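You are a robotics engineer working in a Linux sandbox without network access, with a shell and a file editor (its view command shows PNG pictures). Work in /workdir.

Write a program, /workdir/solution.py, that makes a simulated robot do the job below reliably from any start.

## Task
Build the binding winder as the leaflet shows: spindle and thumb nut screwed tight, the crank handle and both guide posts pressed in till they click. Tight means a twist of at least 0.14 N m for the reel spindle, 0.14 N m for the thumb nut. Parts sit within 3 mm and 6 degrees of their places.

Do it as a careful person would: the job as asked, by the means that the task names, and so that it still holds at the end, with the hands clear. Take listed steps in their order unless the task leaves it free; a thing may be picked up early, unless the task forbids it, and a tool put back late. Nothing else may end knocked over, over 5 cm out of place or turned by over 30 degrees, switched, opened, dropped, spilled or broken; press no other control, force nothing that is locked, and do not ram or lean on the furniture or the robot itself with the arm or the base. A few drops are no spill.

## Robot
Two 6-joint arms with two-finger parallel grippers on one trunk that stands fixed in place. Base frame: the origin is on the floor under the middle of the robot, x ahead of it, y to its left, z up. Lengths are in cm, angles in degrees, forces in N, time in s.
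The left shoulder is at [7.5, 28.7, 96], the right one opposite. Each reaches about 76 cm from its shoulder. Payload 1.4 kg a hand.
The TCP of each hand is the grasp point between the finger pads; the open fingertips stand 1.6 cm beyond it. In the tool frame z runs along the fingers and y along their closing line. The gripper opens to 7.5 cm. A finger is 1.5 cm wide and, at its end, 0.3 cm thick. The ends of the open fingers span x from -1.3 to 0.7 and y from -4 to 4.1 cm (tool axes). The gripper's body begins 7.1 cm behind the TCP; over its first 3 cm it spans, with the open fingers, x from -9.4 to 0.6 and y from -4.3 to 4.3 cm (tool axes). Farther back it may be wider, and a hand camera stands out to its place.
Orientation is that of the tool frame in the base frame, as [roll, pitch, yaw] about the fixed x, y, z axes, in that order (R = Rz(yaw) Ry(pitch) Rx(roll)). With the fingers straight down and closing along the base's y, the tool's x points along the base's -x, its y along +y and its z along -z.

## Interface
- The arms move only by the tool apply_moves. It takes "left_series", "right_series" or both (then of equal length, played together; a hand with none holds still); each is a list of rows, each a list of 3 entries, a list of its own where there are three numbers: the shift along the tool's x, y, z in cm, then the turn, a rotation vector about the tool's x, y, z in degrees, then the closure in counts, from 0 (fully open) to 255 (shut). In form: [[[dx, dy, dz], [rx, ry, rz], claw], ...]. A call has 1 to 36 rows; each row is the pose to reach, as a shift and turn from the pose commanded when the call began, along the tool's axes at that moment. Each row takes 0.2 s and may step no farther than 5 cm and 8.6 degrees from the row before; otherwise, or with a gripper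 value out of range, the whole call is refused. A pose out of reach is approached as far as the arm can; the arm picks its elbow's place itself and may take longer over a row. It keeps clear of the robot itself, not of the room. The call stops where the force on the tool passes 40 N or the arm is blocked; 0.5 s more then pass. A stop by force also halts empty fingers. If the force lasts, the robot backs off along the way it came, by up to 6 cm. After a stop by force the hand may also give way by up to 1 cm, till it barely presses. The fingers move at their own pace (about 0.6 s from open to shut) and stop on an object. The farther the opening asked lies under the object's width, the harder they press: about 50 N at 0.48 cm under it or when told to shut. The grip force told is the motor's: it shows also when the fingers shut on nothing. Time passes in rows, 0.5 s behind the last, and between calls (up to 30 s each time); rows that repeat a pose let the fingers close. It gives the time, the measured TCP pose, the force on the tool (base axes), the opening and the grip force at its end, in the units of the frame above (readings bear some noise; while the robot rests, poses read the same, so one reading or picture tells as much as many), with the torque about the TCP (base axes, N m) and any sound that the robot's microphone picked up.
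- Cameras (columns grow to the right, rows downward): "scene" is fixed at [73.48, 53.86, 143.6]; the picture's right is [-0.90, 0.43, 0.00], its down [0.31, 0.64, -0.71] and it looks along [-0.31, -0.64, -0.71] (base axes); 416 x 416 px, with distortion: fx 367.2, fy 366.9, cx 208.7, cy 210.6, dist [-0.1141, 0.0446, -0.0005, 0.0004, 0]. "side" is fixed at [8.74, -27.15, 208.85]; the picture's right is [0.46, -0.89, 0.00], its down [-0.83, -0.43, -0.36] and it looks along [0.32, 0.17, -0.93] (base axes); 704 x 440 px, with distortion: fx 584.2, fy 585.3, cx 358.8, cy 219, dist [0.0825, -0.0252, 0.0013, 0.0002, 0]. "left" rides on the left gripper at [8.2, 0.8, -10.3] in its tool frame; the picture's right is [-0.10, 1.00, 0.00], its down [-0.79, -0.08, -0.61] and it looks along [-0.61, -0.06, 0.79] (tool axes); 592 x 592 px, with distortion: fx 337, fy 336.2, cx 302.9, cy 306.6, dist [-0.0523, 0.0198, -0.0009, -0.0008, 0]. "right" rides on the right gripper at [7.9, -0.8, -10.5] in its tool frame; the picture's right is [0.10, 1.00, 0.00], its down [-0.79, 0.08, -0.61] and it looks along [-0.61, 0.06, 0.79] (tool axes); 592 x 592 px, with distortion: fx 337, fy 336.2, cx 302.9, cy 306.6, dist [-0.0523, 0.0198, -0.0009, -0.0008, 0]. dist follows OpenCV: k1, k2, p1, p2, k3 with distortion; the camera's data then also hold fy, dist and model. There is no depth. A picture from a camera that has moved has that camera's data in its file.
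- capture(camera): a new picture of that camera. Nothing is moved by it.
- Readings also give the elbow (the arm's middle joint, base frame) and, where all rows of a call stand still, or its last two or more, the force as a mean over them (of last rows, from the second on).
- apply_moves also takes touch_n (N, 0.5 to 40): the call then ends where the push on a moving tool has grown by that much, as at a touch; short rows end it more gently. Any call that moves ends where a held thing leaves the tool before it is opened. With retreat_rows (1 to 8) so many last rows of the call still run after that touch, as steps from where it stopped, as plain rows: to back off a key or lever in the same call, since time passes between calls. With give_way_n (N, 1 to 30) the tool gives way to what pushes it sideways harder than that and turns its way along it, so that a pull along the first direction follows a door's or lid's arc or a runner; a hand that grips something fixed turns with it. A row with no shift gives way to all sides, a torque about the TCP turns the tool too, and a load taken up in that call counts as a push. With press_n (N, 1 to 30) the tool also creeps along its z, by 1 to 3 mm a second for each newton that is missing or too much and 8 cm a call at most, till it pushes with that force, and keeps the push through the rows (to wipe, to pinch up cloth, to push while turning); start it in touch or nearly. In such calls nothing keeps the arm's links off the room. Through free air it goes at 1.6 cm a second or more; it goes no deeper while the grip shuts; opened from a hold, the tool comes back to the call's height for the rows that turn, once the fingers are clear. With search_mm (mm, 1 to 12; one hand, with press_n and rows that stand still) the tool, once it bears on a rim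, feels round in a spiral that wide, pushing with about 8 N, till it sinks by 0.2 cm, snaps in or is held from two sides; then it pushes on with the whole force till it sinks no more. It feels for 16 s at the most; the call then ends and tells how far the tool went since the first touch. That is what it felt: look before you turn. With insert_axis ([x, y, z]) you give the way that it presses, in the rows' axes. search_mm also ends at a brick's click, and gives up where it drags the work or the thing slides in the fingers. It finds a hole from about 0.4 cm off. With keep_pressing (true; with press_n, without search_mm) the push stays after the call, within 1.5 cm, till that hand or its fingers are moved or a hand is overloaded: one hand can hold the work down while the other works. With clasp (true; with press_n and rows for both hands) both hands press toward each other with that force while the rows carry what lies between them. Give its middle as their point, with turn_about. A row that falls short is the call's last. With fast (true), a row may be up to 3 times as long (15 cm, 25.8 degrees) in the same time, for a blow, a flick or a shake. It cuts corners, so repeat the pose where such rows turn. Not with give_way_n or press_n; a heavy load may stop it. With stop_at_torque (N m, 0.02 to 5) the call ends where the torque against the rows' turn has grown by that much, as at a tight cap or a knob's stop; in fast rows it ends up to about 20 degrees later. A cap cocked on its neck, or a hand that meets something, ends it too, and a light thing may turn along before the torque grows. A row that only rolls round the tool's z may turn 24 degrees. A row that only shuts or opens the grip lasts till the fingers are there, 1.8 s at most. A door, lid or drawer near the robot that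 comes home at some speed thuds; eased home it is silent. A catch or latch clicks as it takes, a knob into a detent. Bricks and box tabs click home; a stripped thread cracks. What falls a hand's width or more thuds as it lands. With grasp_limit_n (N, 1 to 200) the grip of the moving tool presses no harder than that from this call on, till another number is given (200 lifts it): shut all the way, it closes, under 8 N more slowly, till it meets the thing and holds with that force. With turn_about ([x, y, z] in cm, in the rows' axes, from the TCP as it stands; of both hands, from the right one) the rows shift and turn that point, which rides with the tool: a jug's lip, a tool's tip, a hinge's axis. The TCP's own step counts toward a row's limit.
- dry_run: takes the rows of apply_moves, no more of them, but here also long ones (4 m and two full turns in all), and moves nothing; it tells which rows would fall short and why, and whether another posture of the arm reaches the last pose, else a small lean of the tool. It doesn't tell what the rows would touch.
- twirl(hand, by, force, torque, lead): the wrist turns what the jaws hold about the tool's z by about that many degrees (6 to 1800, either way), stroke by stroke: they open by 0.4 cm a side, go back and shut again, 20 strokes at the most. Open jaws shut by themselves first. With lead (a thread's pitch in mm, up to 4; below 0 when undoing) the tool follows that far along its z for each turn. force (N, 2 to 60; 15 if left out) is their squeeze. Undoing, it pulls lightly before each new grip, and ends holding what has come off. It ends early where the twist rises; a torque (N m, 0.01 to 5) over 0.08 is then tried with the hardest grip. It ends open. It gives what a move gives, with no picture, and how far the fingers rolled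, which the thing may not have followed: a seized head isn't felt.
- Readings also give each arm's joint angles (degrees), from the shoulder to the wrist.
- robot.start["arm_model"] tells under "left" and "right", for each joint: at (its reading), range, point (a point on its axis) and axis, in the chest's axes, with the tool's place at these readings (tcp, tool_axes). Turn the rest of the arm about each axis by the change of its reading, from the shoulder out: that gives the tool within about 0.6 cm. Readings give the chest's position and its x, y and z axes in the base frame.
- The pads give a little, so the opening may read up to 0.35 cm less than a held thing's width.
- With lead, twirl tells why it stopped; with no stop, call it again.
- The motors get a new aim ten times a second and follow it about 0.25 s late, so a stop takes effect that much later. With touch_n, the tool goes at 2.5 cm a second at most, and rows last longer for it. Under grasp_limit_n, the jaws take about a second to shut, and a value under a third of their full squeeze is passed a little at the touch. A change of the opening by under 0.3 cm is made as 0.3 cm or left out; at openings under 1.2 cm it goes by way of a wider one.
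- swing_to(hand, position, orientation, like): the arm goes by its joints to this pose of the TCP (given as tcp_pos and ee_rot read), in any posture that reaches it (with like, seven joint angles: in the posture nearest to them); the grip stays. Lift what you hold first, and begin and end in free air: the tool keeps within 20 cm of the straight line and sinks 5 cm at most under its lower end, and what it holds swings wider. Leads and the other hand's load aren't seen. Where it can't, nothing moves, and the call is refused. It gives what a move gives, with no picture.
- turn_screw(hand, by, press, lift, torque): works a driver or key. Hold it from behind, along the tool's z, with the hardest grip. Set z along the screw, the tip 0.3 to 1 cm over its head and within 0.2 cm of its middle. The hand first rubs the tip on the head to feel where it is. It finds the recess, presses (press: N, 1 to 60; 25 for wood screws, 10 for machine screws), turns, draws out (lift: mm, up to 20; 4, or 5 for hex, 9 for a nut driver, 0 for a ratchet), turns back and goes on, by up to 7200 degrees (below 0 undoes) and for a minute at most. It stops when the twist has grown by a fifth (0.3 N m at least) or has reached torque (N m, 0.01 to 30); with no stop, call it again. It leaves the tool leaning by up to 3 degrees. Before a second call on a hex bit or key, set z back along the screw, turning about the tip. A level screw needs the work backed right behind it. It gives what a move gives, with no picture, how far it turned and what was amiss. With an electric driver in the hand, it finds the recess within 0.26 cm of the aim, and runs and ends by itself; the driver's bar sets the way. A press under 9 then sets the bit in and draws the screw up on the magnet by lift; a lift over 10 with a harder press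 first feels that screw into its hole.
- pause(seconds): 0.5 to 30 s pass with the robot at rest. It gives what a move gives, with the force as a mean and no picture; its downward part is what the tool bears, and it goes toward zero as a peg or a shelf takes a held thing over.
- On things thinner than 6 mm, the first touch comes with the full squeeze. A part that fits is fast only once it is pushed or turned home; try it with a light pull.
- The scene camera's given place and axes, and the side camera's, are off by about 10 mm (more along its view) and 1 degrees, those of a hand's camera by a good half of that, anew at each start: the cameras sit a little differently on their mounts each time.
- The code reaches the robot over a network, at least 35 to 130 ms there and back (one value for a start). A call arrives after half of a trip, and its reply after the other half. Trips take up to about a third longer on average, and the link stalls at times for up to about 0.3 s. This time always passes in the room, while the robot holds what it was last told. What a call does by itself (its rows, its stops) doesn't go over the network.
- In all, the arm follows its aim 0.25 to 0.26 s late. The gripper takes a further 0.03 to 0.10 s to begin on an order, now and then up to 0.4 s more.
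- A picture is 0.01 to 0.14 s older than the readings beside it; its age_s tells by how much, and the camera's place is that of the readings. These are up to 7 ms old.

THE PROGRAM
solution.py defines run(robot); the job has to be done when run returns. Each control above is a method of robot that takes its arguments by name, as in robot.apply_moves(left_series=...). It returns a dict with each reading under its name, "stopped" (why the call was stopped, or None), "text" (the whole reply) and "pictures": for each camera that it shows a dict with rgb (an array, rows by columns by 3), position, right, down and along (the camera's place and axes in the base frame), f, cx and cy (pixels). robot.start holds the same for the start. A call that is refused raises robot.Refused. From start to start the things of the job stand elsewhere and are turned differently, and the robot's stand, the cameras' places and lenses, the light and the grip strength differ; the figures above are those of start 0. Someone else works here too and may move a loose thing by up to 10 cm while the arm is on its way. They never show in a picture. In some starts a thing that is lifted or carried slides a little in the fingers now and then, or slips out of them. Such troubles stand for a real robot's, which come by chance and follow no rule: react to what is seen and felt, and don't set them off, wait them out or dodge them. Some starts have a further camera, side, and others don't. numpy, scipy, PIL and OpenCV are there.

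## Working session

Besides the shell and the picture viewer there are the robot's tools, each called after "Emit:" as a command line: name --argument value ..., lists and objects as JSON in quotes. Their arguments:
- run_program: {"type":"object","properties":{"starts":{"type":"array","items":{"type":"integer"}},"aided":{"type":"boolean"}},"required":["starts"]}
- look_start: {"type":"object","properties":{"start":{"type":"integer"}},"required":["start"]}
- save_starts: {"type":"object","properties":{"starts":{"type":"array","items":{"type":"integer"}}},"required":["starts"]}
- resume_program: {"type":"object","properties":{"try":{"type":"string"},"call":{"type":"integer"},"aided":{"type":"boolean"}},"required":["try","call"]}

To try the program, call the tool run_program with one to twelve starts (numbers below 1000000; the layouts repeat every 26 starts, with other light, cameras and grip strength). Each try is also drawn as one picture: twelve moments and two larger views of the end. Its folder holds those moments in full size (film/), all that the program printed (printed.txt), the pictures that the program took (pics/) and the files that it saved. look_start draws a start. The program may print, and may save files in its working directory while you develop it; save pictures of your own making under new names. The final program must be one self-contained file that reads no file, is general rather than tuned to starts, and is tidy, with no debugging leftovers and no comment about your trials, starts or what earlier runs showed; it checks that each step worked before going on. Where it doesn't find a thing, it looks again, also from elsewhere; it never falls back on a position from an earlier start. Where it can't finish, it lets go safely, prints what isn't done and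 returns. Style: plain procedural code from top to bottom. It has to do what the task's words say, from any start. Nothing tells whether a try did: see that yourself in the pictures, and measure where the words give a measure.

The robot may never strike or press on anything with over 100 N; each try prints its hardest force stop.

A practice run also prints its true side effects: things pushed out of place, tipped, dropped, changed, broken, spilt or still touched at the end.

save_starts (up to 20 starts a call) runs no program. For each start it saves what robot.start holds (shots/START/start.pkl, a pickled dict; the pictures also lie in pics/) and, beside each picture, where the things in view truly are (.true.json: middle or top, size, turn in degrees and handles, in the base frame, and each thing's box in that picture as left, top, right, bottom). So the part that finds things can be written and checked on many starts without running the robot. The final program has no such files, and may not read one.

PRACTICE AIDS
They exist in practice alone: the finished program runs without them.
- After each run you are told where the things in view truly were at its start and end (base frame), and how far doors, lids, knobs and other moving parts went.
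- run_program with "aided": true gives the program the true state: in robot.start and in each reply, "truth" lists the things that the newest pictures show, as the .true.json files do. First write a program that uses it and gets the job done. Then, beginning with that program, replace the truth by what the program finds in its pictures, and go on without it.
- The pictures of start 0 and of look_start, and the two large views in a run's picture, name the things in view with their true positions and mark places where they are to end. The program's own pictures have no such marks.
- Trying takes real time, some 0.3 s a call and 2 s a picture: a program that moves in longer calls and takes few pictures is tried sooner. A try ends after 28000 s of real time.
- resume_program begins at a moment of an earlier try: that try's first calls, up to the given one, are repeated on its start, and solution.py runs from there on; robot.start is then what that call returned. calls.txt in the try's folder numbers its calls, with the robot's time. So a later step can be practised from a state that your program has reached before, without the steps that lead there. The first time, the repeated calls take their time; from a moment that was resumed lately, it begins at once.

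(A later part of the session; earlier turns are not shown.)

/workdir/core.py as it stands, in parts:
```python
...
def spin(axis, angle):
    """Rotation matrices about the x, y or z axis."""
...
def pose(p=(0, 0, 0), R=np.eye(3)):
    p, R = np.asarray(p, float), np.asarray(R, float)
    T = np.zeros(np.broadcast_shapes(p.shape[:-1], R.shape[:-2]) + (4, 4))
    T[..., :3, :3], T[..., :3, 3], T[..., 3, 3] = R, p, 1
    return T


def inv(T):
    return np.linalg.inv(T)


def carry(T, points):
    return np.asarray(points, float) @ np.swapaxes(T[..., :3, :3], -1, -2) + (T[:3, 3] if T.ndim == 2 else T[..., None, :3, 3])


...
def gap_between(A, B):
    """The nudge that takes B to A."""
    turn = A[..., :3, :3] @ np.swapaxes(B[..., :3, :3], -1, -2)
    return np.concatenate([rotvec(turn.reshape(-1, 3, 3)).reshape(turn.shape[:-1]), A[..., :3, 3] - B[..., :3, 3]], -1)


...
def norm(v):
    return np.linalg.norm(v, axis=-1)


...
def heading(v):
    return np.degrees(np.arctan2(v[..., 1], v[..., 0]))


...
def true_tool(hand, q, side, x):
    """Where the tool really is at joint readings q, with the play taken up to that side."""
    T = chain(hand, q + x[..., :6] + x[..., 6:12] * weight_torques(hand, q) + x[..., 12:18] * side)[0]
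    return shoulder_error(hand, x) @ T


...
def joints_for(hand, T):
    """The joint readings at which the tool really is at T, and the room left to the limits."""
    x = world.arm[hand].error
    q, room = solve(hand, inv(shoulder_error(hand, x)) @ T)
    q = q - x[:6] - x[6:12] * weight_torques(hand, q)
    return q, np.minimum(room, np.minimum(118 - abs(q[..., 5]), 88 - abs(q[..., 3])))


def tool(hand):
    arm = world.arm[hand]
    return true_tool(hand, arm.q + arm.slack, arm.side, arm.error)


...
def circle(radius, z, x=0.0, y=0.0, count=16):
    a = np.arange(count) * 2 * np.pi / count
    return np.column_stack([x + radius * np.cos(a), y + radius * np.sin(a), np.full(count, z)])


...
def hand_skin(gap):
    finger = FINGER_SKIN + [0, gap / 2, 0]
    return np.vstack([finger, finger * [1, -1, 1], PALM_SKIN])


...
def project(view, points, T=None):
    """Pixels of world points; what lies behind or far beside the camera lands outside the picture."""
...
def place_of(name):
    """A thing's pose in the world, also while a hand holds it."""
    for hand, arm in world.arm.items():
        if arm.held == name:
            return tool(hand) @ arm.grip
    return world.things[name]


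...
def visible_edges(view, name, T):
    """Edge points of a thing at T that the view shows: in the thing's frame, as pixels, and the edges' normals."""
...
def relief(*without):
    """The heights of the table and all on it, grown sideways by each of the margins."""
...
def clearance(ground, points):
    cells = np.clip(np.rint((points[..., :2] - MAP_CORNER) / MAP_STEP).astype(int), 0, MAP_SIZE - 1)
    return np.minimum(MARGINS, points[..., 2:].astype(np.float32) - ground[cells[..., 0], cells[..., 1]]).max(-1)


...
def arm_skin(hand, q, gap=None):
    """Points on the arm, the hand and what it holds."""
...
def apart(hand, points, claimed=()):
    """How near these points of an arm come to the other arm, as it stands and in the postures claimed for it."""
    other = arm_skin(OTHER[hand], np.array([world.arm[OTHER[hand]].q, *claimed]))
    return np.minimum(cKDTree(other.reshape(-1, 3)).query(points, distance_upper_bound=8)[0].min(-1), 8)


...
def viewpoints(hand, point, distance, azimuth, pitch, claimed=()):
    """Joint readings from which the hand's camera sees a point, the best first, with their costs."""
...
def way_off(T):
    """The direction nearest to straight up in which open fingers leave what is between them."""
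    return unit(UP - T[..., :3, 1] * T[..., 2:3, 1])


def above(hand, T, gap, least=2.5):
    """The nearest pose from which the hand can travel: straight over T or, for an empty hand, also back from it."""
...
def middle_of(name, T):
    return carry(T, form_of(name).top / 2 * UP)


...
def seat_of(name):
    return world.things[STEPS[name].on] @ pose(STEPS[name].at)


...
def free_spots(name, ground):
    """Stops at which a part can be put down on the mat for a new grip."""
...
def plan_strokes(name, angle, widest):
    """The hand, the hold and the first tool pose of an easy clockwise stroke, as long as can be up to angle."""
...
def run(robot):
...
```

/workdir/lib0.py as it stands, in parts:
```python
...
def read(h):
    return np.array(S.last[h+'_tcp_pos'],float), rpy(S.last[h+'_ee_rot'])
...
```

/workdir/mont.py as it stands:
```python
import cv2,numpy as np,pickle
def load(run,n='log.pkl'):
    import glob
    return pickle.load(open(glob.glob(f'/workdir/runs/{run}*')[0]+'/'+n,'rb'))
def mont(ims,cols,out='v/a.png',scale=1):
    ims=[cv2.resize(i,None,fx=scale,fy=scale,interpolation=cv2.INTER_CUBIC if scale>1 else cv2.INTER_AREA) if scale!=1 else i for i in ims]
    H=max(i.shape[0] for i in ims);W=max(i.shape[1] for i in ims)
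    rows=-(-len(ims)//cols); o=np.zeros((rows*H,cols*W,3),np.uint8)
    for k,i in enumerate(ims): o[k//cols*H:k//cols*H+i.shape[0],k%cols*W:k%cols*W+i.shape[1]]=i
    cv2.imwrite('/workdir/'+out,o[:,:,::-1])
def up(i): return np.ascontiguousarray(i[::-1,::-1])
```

```bash
cd /workdir && cat > lg.py <<'EOF'
import cv2,glob,sys,pickle,os,numpy as np,core as c
from mont import mont
np.set_printoptions(precision=2, suppress=True, linewidth=170)
c.note=lambda *a,**k:None
W=c.world
NM={'winder base':'base','post block':'block','reel spindle':'spindle','spacer ring':'spacer','teal reel flange':'teal','pink binding roll':'roll','cream reel flange':'cream','thumb nut':'nut','crank handle':'crank','guide post':'post'}
def rd(run):
    if '_' in run and 'start' not in run: run=run.replace('_','_start')+'/'
    d=sorted(glob.glob(f'/workdir/runs/{run}*' if run[-1]!='/' else f'/workdir/runs/{run}'))[-1]; L=pickle.load(open(d+'/log.pkl','rb')); W.mat=L['mat']; W.unseen=0; W.arm=L['arm']; W.things=L['things']; L['dir']=d; W.dir=d
    return L
def full(v):
    if v.rgb is None:
        v.rgb=cv2.imread('%s/pics/%03d_%s.png'%(W.dir,v.call,v.hand))[:,:,::-1].copy(); v.smooth=cv2.GaussianBlur(v.rgb.astype(np.float32),(0,0),1.0)
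    return v
def at(e):
    W.arm=e['arm']; W.things=dict(e['things']); return [full(v) for v in e['views']]
def tru(t,n):
    return [(*x['centre'],x['yaw'],x['tilt']) for x in t or [] if NM.get(x['name'])==n.rstrip('12')]
def drawn(v,names,centre=None,half=None,size=600):
    if centre is None: m=np.array([296,296.]); r=296
    else: m=c.project(v,centre); r=half*v.K[0,0]/c.norm(centre-v.T[:3,3])
    s=size/2/r; M=np.array([[-s,0,size/2+s*m[0]],[0,-s,size/2+s*m[1]]]); o=cv2.warpAffine(v.rgb,M,(size,size),flags=cv2.INTER_CUBIC if s>1 else cv2.INTER_AREA)
    for n in names:
        T=W.things[n]
        for h,a in W.arm.items():
            if a.held==n: T=v.hands[h][0]@a.grip
        for p in c.visible_edges(v,n,T)[1]: cv2.circle(o,tuple(np.rint((M@[*p,1])*16).astype(int).tolist()),12,(0,255,0),-1,cv2.LINE_AA,4)
    return o
def name_in(e): return next((x for x in e['text'].split() if x in e['things']),None)
def pics(L,calls,cols=4,half=None,size=400,draw=True):
    ims=[]; seen=set()
    for e in L['log'][::-1]:
        if e['call'] in calls and e['views']:
            n=name_in(e)
            for v in at(e)[::-1]:
                if v.call in seen: continue
                seen.add(v.call)
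                o=drawn(v,list(W.things) if draw else [],None if not half else c.middle_of(n,W.things[n]),half,size); cv2.putText(o,f"{v.call} {e['text'][:24]}",(4,14),0,.5,(255,255,0),1); ims.append(o)
    mont(ims[::-1],cols)
def text(L,a,b,skip=(),only=None):
    for e in L['log']:
        w=e['text'].split()[0]
        if a<=e['call']<=b and w not in skip and (not only or w in only):
            n=name_in(e); t=tru(e['truth'],n) if n else []
            print(e['call'],' '.join(e['text'].split())[:130].replace('[ ','[').replace(' ]',']').replace('0.','.'),*(['T(%.1f %.1f %.1f %d %d)'%x for x in t] if w not in('plan','at','base','carrier') else []))
if __name__=='__main__':
    L=rd(sys.argv[1]); m=sys.argv[2]
    if m=='t': text(L,int(sys.argv[3]),int(sys.argv[4]),*( [(),sys.argv[5][1:].split(',')] if len(sys.argv)>5 and sys.argv[5][0]=='+' else [sys.argv[5].split(',')] if len(sys.argv)>5 else []))
    if m=='p': pics(L,[int(x) for x in sys.argv[3].split(',')],int(sys.argv[4]),float(sys.argv[5]) or None,int(sys.argv[6]),len(sys.argv)<8)
    if m=='r':
        ims=[]
        for k in sys.argv[3].split(','):
            f=glob.glob('%s/pics/%03d_*.png'%(L['dir'],int(k)))[0]; s=int(sys.argv[5]); o=cv2.resize(cv2.imread(f)[::-1,::-1,::-1],(s,s),interpolation=cv2.INTER_AREA); cv2.putText(o,k,(4,14),0,.5,(255,255,0),1); ims.append(o)
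        mont(ims,int(sys.argv[4]))
    if m=='c':
        last=None
        for k,cl in enumerate(L['calls'],L['call0']+1):
            r=cl['reply']
            if int(sys.argv[3])<=k<=int(sys.argv[4]):
                h=(cl['hand'] or [cl['kw'].get('hand')])[0]
                print(k,cl['name'][:5],h and h[0],r.get('clock'),r.get(f'{h}_tcp_pos',''),r.get(f'{h}_finger_gap',''),r.get('stopped') or '',r.get('heard',''),*[tru(r.get('truth'),n) for n in sys.argv[5:]])
EOF
python3 lg.py 025_4 t 40 235; python3 lg.py 025_4 c 216 222 teal
```

```text
44 survey
44 find_in base .91
44 find_in block .78
44 find_in teal .79
44 find_in cream .80
44 find_in roll .98
44 find_in spacer .95
44 find_in nut .89
44 find_in spindle .63
44 find_in crank .81
46 confirm spindle .61 [1.26 -.79 1.1 -.04 .07 .01] T(39.8 -22.8 75.5 -42 98)
46 plan spindle right -55.00 4.00 2.80 True 6.42
48 approach spindle .57 True [.01 -. -.08 .04 -.01 .01] T(39.8 -22.8 75.5 -42 98)
50 at spindle 1 [-.05 .31 .13 -.14 .07 -.07]
53 sight spindle .62 .71 [-.06 3.42 -.07 -.62 .02 .78] 1.09 T(40.7 -23.3 80.2 -38 97)
55 sight spindle .56 .60 [-.06 .3 -.08 .56 . -.3] 1.09 T(46.6 -7.3 87.2 97 2)
57 sight spindle .65 .65 [.04 .02 .06 -.01 -.02 -.01] 1.09 T(46.6 -7.4 85.1 97 2)
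57 base .99 [-. -. -.04 -.03 -.01 .] [np.True_]
59 home spindle 2 [.21 1.77 .35] T(46.7 -7.3 84.7 98 2)
60 rim spindle 1.35 .10 [.15 1.3 .53] [-1.5 -1. 2.9] T(46.7 -7.3 84.4 97 2)
61 rim spindle 1.35 .20 [.03 .81 .21] [3.2 5.2 -1.6] T(46.7 -7.6 83.8 97 0)
68 base .95 [. -. .03 .04 -.04 .] [np.True_, np.True_]
68 inspect spindle .74 [.05 .82 .44] T(46.7 -7.6 83.8 97 0)
68 strokes spindle right 5.00 1.20 19.00 -2658.82 T(46.7 -7.6 83.8 97 0)
71 approach spindle .74 True [.03 .14 . -.03 .01 -.] T(46.7 -7.6 83.8 97 0)
76 stroke spindle 1 True 189.50 .05 T(46.7 -7.6 83.8 -92 0)
82 stroke spindle 1 True 189.67 .04 T(46.7 -7.6 83.7 83 0)
87 stroke spindle 0 True 189.81 .06 T(46.7 -7.6 83.6 -106 0)
92 stroke spindle 0 True 189.75 .09 T(46.7 -7.6 83.6 66 0)
98 STOP right stopped in row 36 (right hand): the torque grew by the amount asked; the commanded pose is now the measured one 1.12
99 stroke spindle 2 False 151.04 -.01 T(46.7 -7.6 83.5 -82 0)
104 stroke spindle 0 True 189.81 .09 T(46.7 -7.6 83.5 89 0)
109 STOP right stopped in row 36 (right hand): the torque grew by the amount asked; the commanded pose is now the measured one 1.12
110 stroke spindle 1 False 149.88 -.01 T(46.7 -7.6 83.4 -56 0)
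117 stroke spindle 2 True 189.68 .04 T(46.7 -7.6 83.3 114 0)
122 stroke spindle 0 True 189.57 .08 T(46.7 -7.6 83.3 -72 0)
128 stroke spindle 1 True 189.63 .06 T(46.7 -7.6 83.2 100 0)
132 STOP right stopped in row 35 (right hand): the torque grew by the amount asked; the commanded pose is now the measured one 1.12
133 stroke spindle 0 False 143.01 -.01 T(46.7 -7.6 83.2 -44 0)
139 STOP right stopped in row 36 (right hand): the torque grew by the amount asked; the commanded pose is now the measured one 1.12
140 stroke spindle 2 False 15.89 .01 T(46.7 -7.6 83.1 169 0)
145 stroke spindle 0 True 188.83 .16 T(46.7 -7.6 83.1 113 0)
150 stroke spindle 0 True 189.03 .18 T(46.7 -7.6 83.1 113 0)
155 stroke spindle 0 True 163.09 .15 T(46.7 -7.6 83.1 113 0)
161 base .94 [. -. -.05 . -.02 .] [np.True_, np.True_]
161 inspect spindle .75 [.06 .08 .44] T(46.7 -7.6 83.1 113 0)
161 strokes spindle right 55.00 3.60 3.00 -28 T(46.7 -7.6 83.1 113 0)
164 approach spindle .63 True [.26 .19 .01 .03 .02 .02] T(46.7 -7.6 83.1 113 0)
168 STOP right stopped in row 11 (right hand): the torque grew by the amount asked; the commanded pose is now the measured one 3.43
169 stroke spindle 1 False 11.68 .07 T(46.7 -7.6 83.1 102 0)
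174 STOP right stopped in row 4 (right hand): the torque grew by the amount asked; the commanded pose is now the measured one 3.51
175 stroke spindle 1 False 1.72 -.01 T(46.7 -7.6 83.1 100 0)
181 base .95 [. -. -.08 -.02 -.01 .] [np.True_, np.True_]
181 inspect spindle .75 [.06 .07 .45] T(46.7 -7.6 83.1 100 0)
181 firm spindle True -.08 T(46.7 -7.6 83.1 100 0)
181 DONE spindle T(46.7 -7.6 83.1 100 0)
183 confirm spacer .99 [. -. . -. . .] T(26.0 -0.4 74.7 -117 0)
183 plan spacer left 52.50 .97 5.60 True 1.14
186 approach spacer .96 True [-.03 -.05 -. -. -.04 -.02] T(26.0 -0.4 74.7 -117 0)
188 at spacer 1 [-.04 .21 -.46 .04 -.1 .01]
191 sight spacer .94 .94 [-.06 2.03 .08 -.06 -.02 .23] 3.87 T(26.4 -0.9 77.6 -117 1)
193 sight spacer .95 .95 [.03 .14 -.04 -.05 -.01 .09] 3.87 T(46.3 -7.8 91.6 -68 2)
197 sight spacer .78 .78 [-.01 .19 .01 .19 .07 -.31] 3.87 T(46.6 -7.2 90.4 -66 2)
197 base .92 [. . -.08 -.02 -.01 .] [np.True_, np.True_]
197 carrier spindle .67 [-. . -. .03 -.01 .]
198 home spacer 1 [.01 1.29 .48] T(46.7 -7.6 89.8 -67 3)
199 rim spacer 1.05 .10 [.16 9.41 .04] [.9 -1. 2.5] T(46.9 -7.5 88.9 -67 2)
200 rim spacer 8.85 .10 [.01 8.56 .13] [-.1 .7 3.6] T(46.8 -7.6 88.1 -67 2)
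201 rim spacer 8.85 .20 [.16 8. .31] [5.5 -4.6 -.4] T(46.6 -7.6 87.5 -67 2)
208 base .81 [. . .15 . .02 .] [np.True_, np.True_]
208 carrier spindle .77 [-. -. -. .04 -.06 .]
208 inspect spacer .93 [.02 -.05 .12] T(46.7 -7.6 79.5 -66 0)
208 DONE spacer T(46.7 -7.6 79.5 -66 0)
210 confirm teal .70 [-. -.01 . -. . -.] T(56.9 28.6 75.1 18 0)
210 plan teal left 47.50 1.31 4.70 True .28
213 approach teal .78 True [.06 -.24 . -.01 . .04] T(56.9 28.6 75.1 18 0)
215 at teal 1 [-.11 -.17 -.05 .02 .02 -.04]
218 sight teal .83 .83 [-.18 -.09 .19 -.05 -.01 .04] 3.02 T(56.9 28.6 77.5 18 0)
219 STOP left stopped in row 16 (left hand): the held thing left the tool; the commanded pose is now the measured one .00
220 TROUBLE teal the teal slipped out of the fingers T(56.6 5.3 76.9 -20 19)
226 confirm base .79 [.01 -.02 -.03 -. -.01 .01] T(46.7 -3.1 76.3 -90 0)
228 confirm teal .06 [. -. .07 .11 .09 .] T(56.6 5.3 76.9 -20 19)
228 find_in teal .30 T(56.6 5.3 76.9 -20 19)
216 apply l 755.3 [56.41, 28.71, 75.66] 3.02   [(56.9, 28.6, 75.1, 18.0, 0)]
217 apply l 757.3 [56.48, 28.75, 78.17] 3.02   [(56.9, 28.6, 77.5, 18.0, 0)]
218 captu None None     [(56.9, 28.6, 77.5, 18.0, 0)]
219 apply l 762.0 [52.9, 1.49, 93.6] 0.0 stopped in row 16 (left hand): the held thing left the tool; the commanded pose is now the measured one thud [(56.6, 5.3, 76.9, -20.0, 19)]
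220 swing l 762.8 [52.91, 1.52, 93.58] 0.0   [(56.6, 5.3, 76.9, -20.0, 19)]
221 swing l 763.6 [52.91, 1.53, 93.57] 0.0   [(56.6, 5.3, 76.9, -20.0, 19)]
222 apply l 765.0 [52.92, 1.54, 93.57] 4.73   [(56.6, 5.3, 76.9, -20.0, 19)]
```

```bash
cd /workdir && python3 lg.py 025_6 t 44 290 find_in,STOP,stroke,base,carrier,at,survey | cut -c1-150; cat > ev.py <<'EOF'
from lg import *
def events(L):
    """jumps of things in the truth, with what the hands did"""
    last={}; out=[]
    for k,cl in enumerate(L['calls'],L['call0']+1):
        r=cl['reply']
        for n in ('base','block','spindle','spacer','teal','roll','cream','nut','crank'):
            t=tru(r.get('truth'),n)
            if not t: continue
            t=np.array(t[0])
            held=n in cl['held'].values()
            if n in last and not held and not last[n][1] and (c.norm(t[:3]-last[n][0][:3])>.45 or (n in('base','block') and abs(t[3]-last[n][0][3])>1)):
                out.append('%d %s %s %s>%s'%(k,n,cl['name'][:5]+''.join(h[0] for h in cl['hand']),last[n][0],t))
            last[n]=(t,held)
        if 'left the tool' in str(r.get('stopped')):
            n=[x for x in cl['held'].values() if x]; h=cl['hand'][0]
            out.append('%d DROP %s t=%d row%s tcp %s -> %s'%(k,n,r['clock'],r['stopped'].split()[3],r[h+'_tcp_pos'],tru(r.get('truth'),n[0]) if n else ''))
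    return out
if __name__=='__main__':
    for run in sys.argv[1:]:
        print(run); print('\n'.join(events(rd(run))))
EOF
python3 ev.py 025_4 025_6
```

```text
46 confirm nut .80 [-. . . .01 -.01 -.] T(63.1 2.0 75.0 -118 0)
46 plan nut left 4.00 1.12 4.55 False 6.62
48 approach nut .73 True [-. -.04 . -.02 -.02 -.] T(63.1 2.0 75.0 -118 0)
53 sight nut .80 .80 [-.05 .33 .04 -.09 -.02 .05] 2.88 T(63.0 2.1 77.0 -118 1)
53 TROUBLE nut no place to put the nut down T(63.0 2.1 77.0 -118 1)
57 confirm base .88 [.03 -. -.02 .01 .01 -.01] T(51.7 7.0 76.3 -90 0)
57 TROUBLE None no place to put the nut down T(63.1 2.0 79.6 -118 1)
64 confirm base .89 [.01 -. .02 .01 . -.01] T(51.7 7.0 76.3 -90 0)
64 TROUBLE None no place to put the nut down T(63.4 1.9 82.7 -118 0)
71 confirm base .86 [. . .02 -. -.01 -.] T(51.7 7.0 76.3 -90 0)
73 confirm spindle .69 [-. . .38 .05 .05 -.05] T(61.8 -18.1 75.5 43 98)
73 plan spindle right 65.00 4.00 2.80 True 3.45
77 approach spindle .50 True [.02 -. -.27 -.02 -.03 -.01] T(61.8 -18.1 75.5 43 98)
82 sight spindle .64 .64 [-.03 -3.1 .06 -.16 .03 .4] 1.12 T(61.5 -18.1 77.3 42 97)
84 sight spindle .60 .70 [.01 3.96 -.02 .27 -.04 -.71] 1.12 T(51.6 2.2 86.5 -72 4)
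88 sight spindle .69 .69 [.06 -.02 -.13 -.06 .01 .14] 1.12 T(51.7 2.5 85.0 -72 0)
90 home spindle 2 [.16 1.83 .34] T(51.9 2.7 84.8 -72 1)
91 rim spindle 1.35 .10 [.11 1.38 .47] [-2.3 -1.3 3.9] T(51.7 2.7 84.4 -72 1)
92 rim spindle 1.35 .20 [.22 .84 .42] [-3.8 -1.4 3.4] T(51.6 2.5 83.8 -73 0)
96 inspect spindle .83 [.04 .79 .32] T(51.6 2.5 83.8 -72 0)
96 strokes spindle left 4.00 1.20 14.00 -258.69 T(51.6 2.5 83.8 -72 0)
99 approach spindle .71 True [.07 .01 . .03 .03 .01] T(51.6 2.5 83.8 -72 0)
117 inspect spindle .90 [.08 .78 .75] T(51.6 2.5 83.8 -98 0)
117 strokes spindle left 4.00 1.20 14.00 -2543.17 T(51.6 2.5 83.8 -98 0)
120 approach spindle .68 True [-.01 .14 . . . .01] T(51.6 2.5 83.8 -98 0)
133 inspect spindle .86 [.06 .78 .61] T(51.4 2.5 83.8 -116 0)
133 strokes spindle left 35.00 1.20 14.00 -2552.45 T(51.4 2.5 83.8 -116 0)
136 approach spindle .71 True [.04 . . .01 -. -.] T(51.4 2.5 83.8 -116 0)
154 inspect spindle .88 [.06 .77 .55] T(51.3 2.5 83.8 -152 0)
154 strokes spindle left 35.00 1.20 14.00 -2517.69 T(51.3 2.5 83.8 -152 0)
157 approach spindle .68 True [-.08 .03 -. .01 -.02 .] T(51.3 2.5 83.8 -152 0)
181 inspect spindle .85 [.05 .73 .49] T(51.2 2.6 83.8 89 0)
181 strokes spindle left 35.00 1.20 14.00 -2416.30 T(51.2 2.6 83.8 89 0)
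184 approach spindle .67 True [-.05 .01 -. . -. .] T(51.2 2.6 83.8 89 0)
214 inspect spindle .88 [.03 .65 .38] T(51.2 2.6 83.7 -165 0)
214 TROUBLE spindle the spindle does not get tight T(51.2 2.6 83.7 -165 0)
221 confirm base .98 [.02 . -.07 .02 -. -.] T(51.3 7.1 76.3 -92 0)
223 inspect spindle .86 [.06 .64 .59] T(51.2 2.6 83.7 -165 0)
223 strokes spindle left 35.00 1.20 14.00 -2149.34 T(51.2 2.6 83.7 -165 0)
226 approach spindle .70 True [.02 .15 . -.02 -.01 .] T(51.2 2.6 83.7 -165 0)
239 inspect spindle .87 [.05 .65 .56] T(51.1 2.5 83.7 -176 0)
239 strokes spindle left 35.00 1.20 14.00 -2169.88 T(51.1 2.5 83.7 -176 0)
240 TROUBLE spindle no free way for the left arm T(51.1 2.5 83.7 -176 0)
244 confirm base .97 [.02 . -.06 .01 .01 -.] T(51.3 7.0 76.3 -92 0)
246 inspect spindle .83 [.05 .63 .56] T(51.1 2.5 83.7 -176 0)
246 strokes spindle left 35.00 1.20 14.00 -2127.51 T(51.1 2.5 83.7 -176 0)
247 TROUBLE spindle no free way for the left arm T(51.1 2.5 83.7 -176 0)
251 confirm base .98 [.01 -. .01 .01 -. -.] T(51.3 7.0 76.3 -92 0)
253 inspect spindle .84 [.06 .65 .64] T(51.1 2.5 83.7 -176 0)
253 strokes spindle left 35.00 1.20 14.00 -2165.77 T(51.1 2.5 83.7 -176 0)
256 approach spindle .71 True [-.09 .06 . -.01 -.04 .] T(51.1 2.5 83.7 -176 0)
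271 inspect spindle .88 [.06 .59 .66] T(51.1 2.5 83.6 44 0)
271 strokes spindle left 35.00 1.20 14.00 -1994.41 T(51.1 2.5 83.6 44 0)
272 TROUBLE spindle no free way for the left arm T(51.1 2.5 83.6 44 0)
276 confirm base .98 [.01 -. -.09 .01 . -.] T(51.3 7.0 76.3 -92 0)
278 inspect spindle .88 [.08 .58 .72] T(51.1 2.5 83.6 44 0)
278 strokes spindle left 35.00 1.20 14.00 -1956.99 T(51.1 2.5 83.6 44 0)
281 approach spindle .70 True [-.03 .2 . -.01 -.01 .01] T(51.1 2.5 83.6 44 0)
025_4
219 DROP ['teal'] t=762 row16 tcp [52.9, 1.49, 93.6] -> [(56.6, 5.3, 76.9, -20.0, 19)]
025_6
624 cream applyr [ 49.9 -26.6  75.5  94.    0. ]>[ 55.  -24.1  75.5  93.    0. ]
```

```bash
cd /workdir && python3 lg.py 025_6 t 100 135 +stroke,STOP | cut -c1-110; python3 lg.py 025_6 c 100 112 spindle base| cut -c1-130; python3 lg.py 025_6 t 380 700 find_in,STOP,stroke,base,carrier,at,survey,sight,approach,confirm | cut -c1-130; python3 lg.py 025_6 c 620 625 cream | cut -c1-150; grep -c . runs/025_start6/calls.txt
```

```text
107 STOP left stopped in row 8 (left hand): the torque grew by the amount asked; the commanded pose is now the
108 stroke spindle 5 False 15.41 .06 T(51.6 2.5 83.8 -88 0)
112 STOP left stopped in row 6 (left hand): the torque grew by the amount asked; the commanded pose is now the
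113 stroke spindle 0 False 1.50 .11 T(51.6 2.5 83.8 -98 0)
123 STOP left stopped in row 6 (left hand): the torque grew by the amount asked; the commanded pose is now the
124 stroke spindle 0 False 6.02 .07 T(51.5 2.5 83.8 -105 0)
128 STOP left stopped in row 7 (left hand): the torque grew by the amount asked; the commanded pose is now the
129 stroke spindle 0 False 1.38 .08 T(51.4 2.5 83.8 -116 0)
100 apply l 273.9 [51.25, 1.43, 83.41] 2.82   [(51.6, 2.5, 83.8, -72.0, 0)] [(51.6, 7.0, 76.3, -90.0, 0)]
101 apply l 275.0 [51.13, 1.6, 83.24] 2.82   [(51.6, 2.5, 83.8, -72.0, 0)] [(51.6, 7.0, 76.3, -90.0, 0)]
102 apply l 276.4 [50.93, 1.75, 82.59] 2.82   [(51.6, 2.5, 83.8, -72.0, 0)] [(51.6, 7.0, 76.3, -90.0, 0)]
103 apply l 277.5 [51.12, 1.55, 83.58] 2.82   [(51.6, 2.5, 83.8, -72.0, 0)] [(51.6, 7.0, 76.3, -90.0, 0)]
104 apply l 278.7 [51.11, 1.57, 83.25] 2.82   [(51.6, 2.5, 83.8, -72.0, 0)] [(51.6, 7.0, 76.3, -90.0, 0)]
105 apply l 279.8 [51.11, 1.63, 83.2] 2.82   [(51.6, 2.5, 83.8, -72.0, 0)] [(51.6, 7.0, 76.3, -90.0, 0)]
106 apply l 281.9 [51.08, 1.62, 83.19] 1.12   [(51.6, 2.5, 83.8, -72.0, 0)] [(51.6, 7.0, 76.3, -90.0, 0)]
107 apply l 284.5 [50.99, 1.74, 83.28] 1.12 stopped in row 8 (left hand): the torque grew by the amount asked; the commanded pose 
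108 swing l 285.3 [50.99, 1.75, 83.3] 1.12   [(51.6, 2.5, 83.8, -88.0, 0)] [(51.6, 7.0, 76.3, -90.0, 0)]
109 apply l 286.4 [51.01, 1.77, 83.3] 2.82   [(51.6, 2.5, 83.8, -88.0, 0)] [(51.6, 7.0, 76.3, -90.0, 0)]
110 apply l 289.2 [51.05, 1.51, 83.07] 2.82   [(51.6, 2.5, 83.8, -88.0, 0)] [(51.6, 7.0, 76.3, -90.0, 0)]
111 apply l 291.2 [51.04, 1.54, 83.04] 1.12   [(51.6, 2.5, 83.8, -88.0, 0)] [(51.6, 7.0, 76.3, -90.0, 0)]
112 apply l 293.1 [51.11, 1.8, 83.12] 1.12 stopped in row 6 (left hand): the torque grew by the amount asked; the commanded pose i
388 inspect spindle .82 [.09 .36 .86] T(50.8 2.5 83.4 148 0)
388 strokes spindle left 35.00 1.20 14.00 -1328.87 T(50.8 2.5 83.4 148 0)
414 inspect spindle .86 [.06 .32 .67] T(50.5 2.5 83.4 -1 0)
414 strokes spindle left 35.00 1.20 14.00 -1208.73 T(50.5 2.5 83.4 -1 0)
436 inspect spindle .85 [.06 .28 .66] T(50.5 2.5 83.3 -107 0)
436 strokes spindle left 35.00 1.20 14.00 -1116.29 T(50.5 2.5 83.3 -107 0)
483 inspect spindle .87 [.04 .12 .47] T(50.3 2.5 83.1 11 0)
483 strokes spindle right 55.00 3.60 3.00 -28 T(50.3 2.5 83.1 11 0)
500 inspect spindle .79 [.05 .12 .5] T(50.3 2.5 83.1 -44 0)
500 firm spindle False -.06 T(50.3 2.5 83.1 -44 0)
500 strokes spindle left 35.00 1.20 15.00 -631.88 T(50.3 2.5 83.1 -44 0)
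519 inspect spindle .87 [.02 .1 .39] T(50.3 2.5 83.1 -67 0)
519 strokes spindle right 55.00 3.60 3.00 -28 T(50.3 2.5 83.1 -67 0)
536 inspect spindle .80 [.05 .1 .46] T(50.0 2.6 83.1 -78 0)
536 firm spindle True -1.80 T(50.0 2.6 83.1 -78 0)
536 DONE spindle T(50.0 2.6 83.1 -78 0)
538 plan spacer left 42.50 .98 5.60 True 1.12
556 home spacer 3 [.06 1.45 .36] T(50.0 2.5 89.8 -153 0)
557 rim spacer 1.05 .10 [.16 9.53 .06] [.4 -.1 2.] T(50.0 2.4 89.0 -153 0)
558 rim spacer 8.85 .10 [.04 8.2 .37] [-.1 .3 1.2] T(49.9 2.5 87.7 -153 0)
565 inspect spacer .97 [.07 .01 .21] T(50.0 2.5 79.5 -153 0)
565 DONE spacer T(50.0 2.5 79.5 -153 0)
567 plan teal left 5.00 1.30 4.70 True .32
584 home teal 2 [.06 9.52 .61] T(50.0 2.6 90.2 44 1)
585 rim teal 9.15 .10 [.06 8.62 .22] [.3 1. 1.4] T(49.9 2.7 89.3 44 1)
586 rim teal 7.95 .10 [.08 7.41 .16] [1.1 -.7 1.3] T(50.0 2.6 88.1 44 0)
593 inspect teal .81 [.02 .03 .24] T(50.0 2.6 80.7 44 0)
593 DONE teal T(50.0 2.6 80.7 44 0)
595 plan roll right 4.00 3.60 7.20 True .21
612 home roll 2 [.02 8.98 .18] T(50.0 2.5 92.0 28 0)
613 rim roll 1.25 .10 [.03 .59 .24] [.5 .3 2.5] T(50.0 2.6 83.7 28 1)
620 inspect roll .96 [.04 .05 .09] T(50.0 2.6 83.2 28 0)
620 DONE roll T(50.0 2.6 83.2 28 0)
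622 plan cream right 37.50 2.13 4.40 True .19
625 TROUBLE cream the cream is no longer where it was T(55.0 -24.1 75.5 93 0)
634 plan cream right 37.50 2.13 4.40 True .20
651 home cream 3 [.1 4.26 .56] T(50.1 2.6 90.7 114 1)
652 rim cream 3.80 .10 [.09 2.96 .2] [1.9 1.3 1.8] T(49.9 2.6 89.5 114 0)
653 rim cream 2.60 .10 [.1 2.24 .4] [.1 1.5 2.4] T(50.0 2.6 88.8 114 0)
654 rim cream .88 .10 [.05 .37 .23] [.1 1. 2.6] T(50.0 2.6 86.8 114 0)
661 inspect cream .63 [.03 .03 .2] T(50.0 2.6 86.5 114 0)
661 socket -144.13
661 strokes cream left 4.00 2.80 14.00 -144.13 T(50.0 2.6 86.5 114 0)
679 inspect cream .67 [.06 .04 .16] T(50.0 2.5 86.5 -22 0)
679 socket -73.80
679 strokes cream left 27.50 2.80 8.00 -73.80 T(50.0 2.5 86.5 -22 0)
691 inspect cream .81 [.08 .04 .23] T(50.0 2.6 86.5 -96 0)
691 socket -.47
691 DONE cream T(50.0 2.6 86.5 -96 0)
620 captu None None     [(49.9, -26.6, 75.5, 94.0, 0)]
621 apply r 1614.9 [49.31, -25.73, 83.2] 7.47   [(49.9, -26.6, 75.5, 94.0, 0)]
622 captu None None     [(49.9, -26.6, 75.5, 94.0, 0)]
623 apply l 1620.8 [24.83, 46.89, 102.97] 7.5   [(49.9, -26.6, 75.5, 94.0, 0)]
624 apply r 1624.0 [49.61, -26.7, 79.84] 4.37   [(55.0, -24.1, 75.5, 93.0, 0)]
625 captu None None     [(55.0, -24.1, 75.5, 93.0, 0)]
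1455
```

```bash
cd /workdir && cat > t11.py <<'EOF'
from lg import *
L=rd('025_6')
def ev(call,key): return [e for e in L['log'] if e['call']==call and e['text'].startswith(key)][0]
e=ev(53,'sight'); at(e); a=W.arm['left']
print(a.grip, a.hold.poses[0], a.hold.opening)
sp=c.free_spots('nut',c.relief()); print([s[0][:3,3] for s in sp])
T=sp[0][0]@c.pose(R=c.spin(2,c.AZIMUTHS))@c.inv(a.grip); print(c.clearance(c.relief(),c.carry(T,c.hand_skin(4.55))).min(-1)[:5], c.carry(T,c.hand_skin(4.55))[...,2].min(-1)[:3])
e=ev(239,'strokes'); at(e); p=c.plan_strokes('spindle',2000,False); G=c.above('left',p.tool,p.hold.opening); q=c.joints_for('left',G)[0]
e=ev(240,'TROUBLE'); at(e); print(W.arm['left'].q,q,W.arm['right'].q,G[:3,3]-p.tool[:3,3],c.joints_for('left',G)[1])
ends=c.arm_skin('left',np.array([W.arm['left'].q,q]),2.8); print(c.clearance(c.relief(),ends).min(1),c.apart('left',ends))
L=rd('025_4'); e=ev(57,'sight'); at(e); h='right'; T=c.tool(h); seat=c.seat_of('spindle'); print(T[:3,3],W.arm[h].q)
pts=c.carry(c.place_of('spindle'),np.outer([0,-1,4],c.UP)); az=c.heading(np.cross(T[:3,1],c.UP))-85
print(az,len(c.viewpoints('left',pts.mean(0),17,az,35)), c.heading(np.cross(T[:3,1],c.UP)), T[:3,2])
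EOF
python3 t11.py
```

```text
[ WARN:0@0.628] global loadsave.cpp:275 findDecoder imread_('/workdir/runs/025_start6//pics/053_left.png'): can't open/read file: check file path/integrity
Traceback (most recent call last):
  File "/workdir/t11.py", line 4, in <module>
    e=ev(53,'sight'); at(e); a=W.arm['left']
                      ~~^^^
  File "/workdir/lg.py", line 16, in at
    W.arm=e['arm']; W.things=dict(e['things']); return [full(v) for v in e['views']]
                                                        ~~~~^^^
  File "/workdir/lg.py", line 13, in full
    v.rgb=cv2.imread('%s/pics/%03d_%s.png'%(W.dir,v.call,v.hand))[:,:,::-1].copy(); v.smooth=cv2.GaussianBlur(v.rgb.astype(np.float32),(0,0),1.0)
          ~~~~~~~~~~~~~~~~~~~~~~~~~~~~~~~~~~~~~~~~~~~~~~~~~~~~~~~^^^^^^^^^^
TypeError: 'NoneType' object is not subscriptable
```

```bash
cd /workdir && ls runs/025_start6/pics | wc -l; ls runs/025_start6/pics | grep png | sort -n | sed -n '1,6p;$p' | tr '\n' ' '; ls runs/025_start4/pics | grep png | sort -n | tr '\n' ' ' | cut -c1-600; du -sh runs/025*
```

```text
936
000_left.png 000_right.png 000_scene.png 000_side.png 006_left.png 008_left.png 1529_left.png 000_left.png 000_right.png 000_scene.png 000_side.png 006_left.png 009_left.png 012_left.png 015_left.png 017_left.png 020_left.png 023_left.png 025_left.png 028_left.png 031_left.png 036_right.png 038_right.png 041_right.png 044_right.png 046_right.png 049_right.png 052_right.png 054_right.png 057_right.png 060_right.png 064_right.png 066_right.png 072_right.png 075_right.png 077_right.png 088_right.png 090_left.png 094_right.png 200_right.png 203_left.png 206_right.png 222_right.png 224_left.png 226_right.png 230_left.png 235_left.png 237_left.png 239_left.png 241_right.png 251_right.png 253
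163M	runs/025_start4
241M	runs/025_start6
```

```bash
cd /workdir && python3 - <<'EOF'
s=open('lg.py').read()
s=s.replace("L['dir']=d; W.dir=d\n","""L['dir']=d; W.dir=d
    fs=sorted((f for f in glob.glob(d+'/pics/*.png') if '/000_' not in f),key=lambda f:int(os.path.basename(f).split('_')[0])); ks=[k for k,cl in enumerate(L['calls'],L['call0']+1) if cl['name']=='capture']
    if len(fs)!=len(ks): print('pics',len(fs),len(ks))
    W.files=dict(zip(ks,fs))
""").replace("cv2.imread('%s/pics/%03d_%s.png'%(W.dir,v.call,v.hand))","cv2.imread(W.files[v.call])").replace("f=glob.glob('%s/pics/%03d_*.png'%(L['dir'],int(k)))[0]","f=W.files[int(k)]")
open('lg.py','w').write(s)
EOF
python3 t11.py
```

```text
[[-0.72  0.26 -0.64  0.47]
 [ 0.34  0.94 -0.    0.  ]
 [ 0.6  -0.22 -0.77  1.73]
 [ 0.    0.    0.    1.  ]] [[ 0.77  0.   -0.64  0.64]
 [ 0.   -1.   -0.    0.  ]
 [-0.64  0.   -0.77  1.89]
 [ 0.    0.    0.    1.  ]] 4.550000000000001
[array([39.5, -0.5, 74.3]), array([ 49.5, -10.5,  74.3]), array([41.5, 23.5, 74.3]), array([ 43.5, -18.5,  74.3]), array([45.5, 25.5, 74.3]), array([ 49.5, -16.5,  74.3])]
[0.08 0.08 0.08 0.08 0.08] [74.38 74.38 74.38]
[-38.7   53.96  38.26  72.87  34.5  -65.58] [-39.18  58.48  52.35  58.7   35.46 -72.22] [-42.09  -8.49  99.88  72.05   0.02  -0.09] [ 0.  -0.   0.5] 13.935979528924136
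[1.67 0.  ] [8. 8.]
[45.4  -7.33 83.91] [ 50.01  58.46  71.88  59.68 -49.81 -73.39]
45.82932560992259 0 130.8293256099226 [ 0.51 -0.59 -0.63]
```

```bash
cd /workdir && cat > t11.py <<'EOF'
from lg import *
L=rd('025_6')
def ev(call,key): return [e for e in L['log'] if e['call']==call and e['text'].startswith(key)][0]
e=ev(239,'strokes'); at(e); p=c.plan_strokes('spindle',2000,False); T=p.tool; h='left'
for way in (c.way_off(T),-T[:3,2]):
    poses=c.pose(np.arange(0,8,.5)[:,None]*way)@T; q,room=c.joints_for(h,poses); P=c.arm_skin(h,q,2.8); e=c.clearance(c.relief(),P); print(room,e.min(1)); k=e[1].argmin(); print(c.hand_skin(2.8)[k],P[1,k]-W.things['spindle'][:3,3])
    print(c.gap_between(c.true_tool(h,q,0,W.arm[h].error),poses)[:2])
EOF
python3 t11.py; python3 lg.py 025_4 p 53,55,57,228,77 5 0 320
```

```text
[14.47 13.94 13.38 12.8  12.2  11.57 10.92 10.25  9.55  8.83  8.08  7.32  6.53  5.71  4.88  4.02] [ 0.    0.   -6.01 -5.51 -5.01 -4.51 -4.01 -3.51 -3.01 -2.51 -2.01 -1.51 -1.01 -0.51 -0.01  0.  ]Traceback (most recent call last):
  File "/workdir/t11.py", line 6, in <module>
    poses=c.pose(np.arange(0,8,.5)[:,None]*way)@T; q,room=c.joints_for(h,poses); P=c.arm_skin(h,q,2.8); e=c.clearance(c.relief(),P); print(room,e.min(1)); k=e[1].argmin(); print(c.hand_skin(2.8)[k],P[1,k]-W.things['spindle'][:3,3])
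                                                                                                                                                                                  ~~~~~~~~~~~~~~~~^^^
IndexError: index 404 is out of bounds for axis 0 with size 391
```

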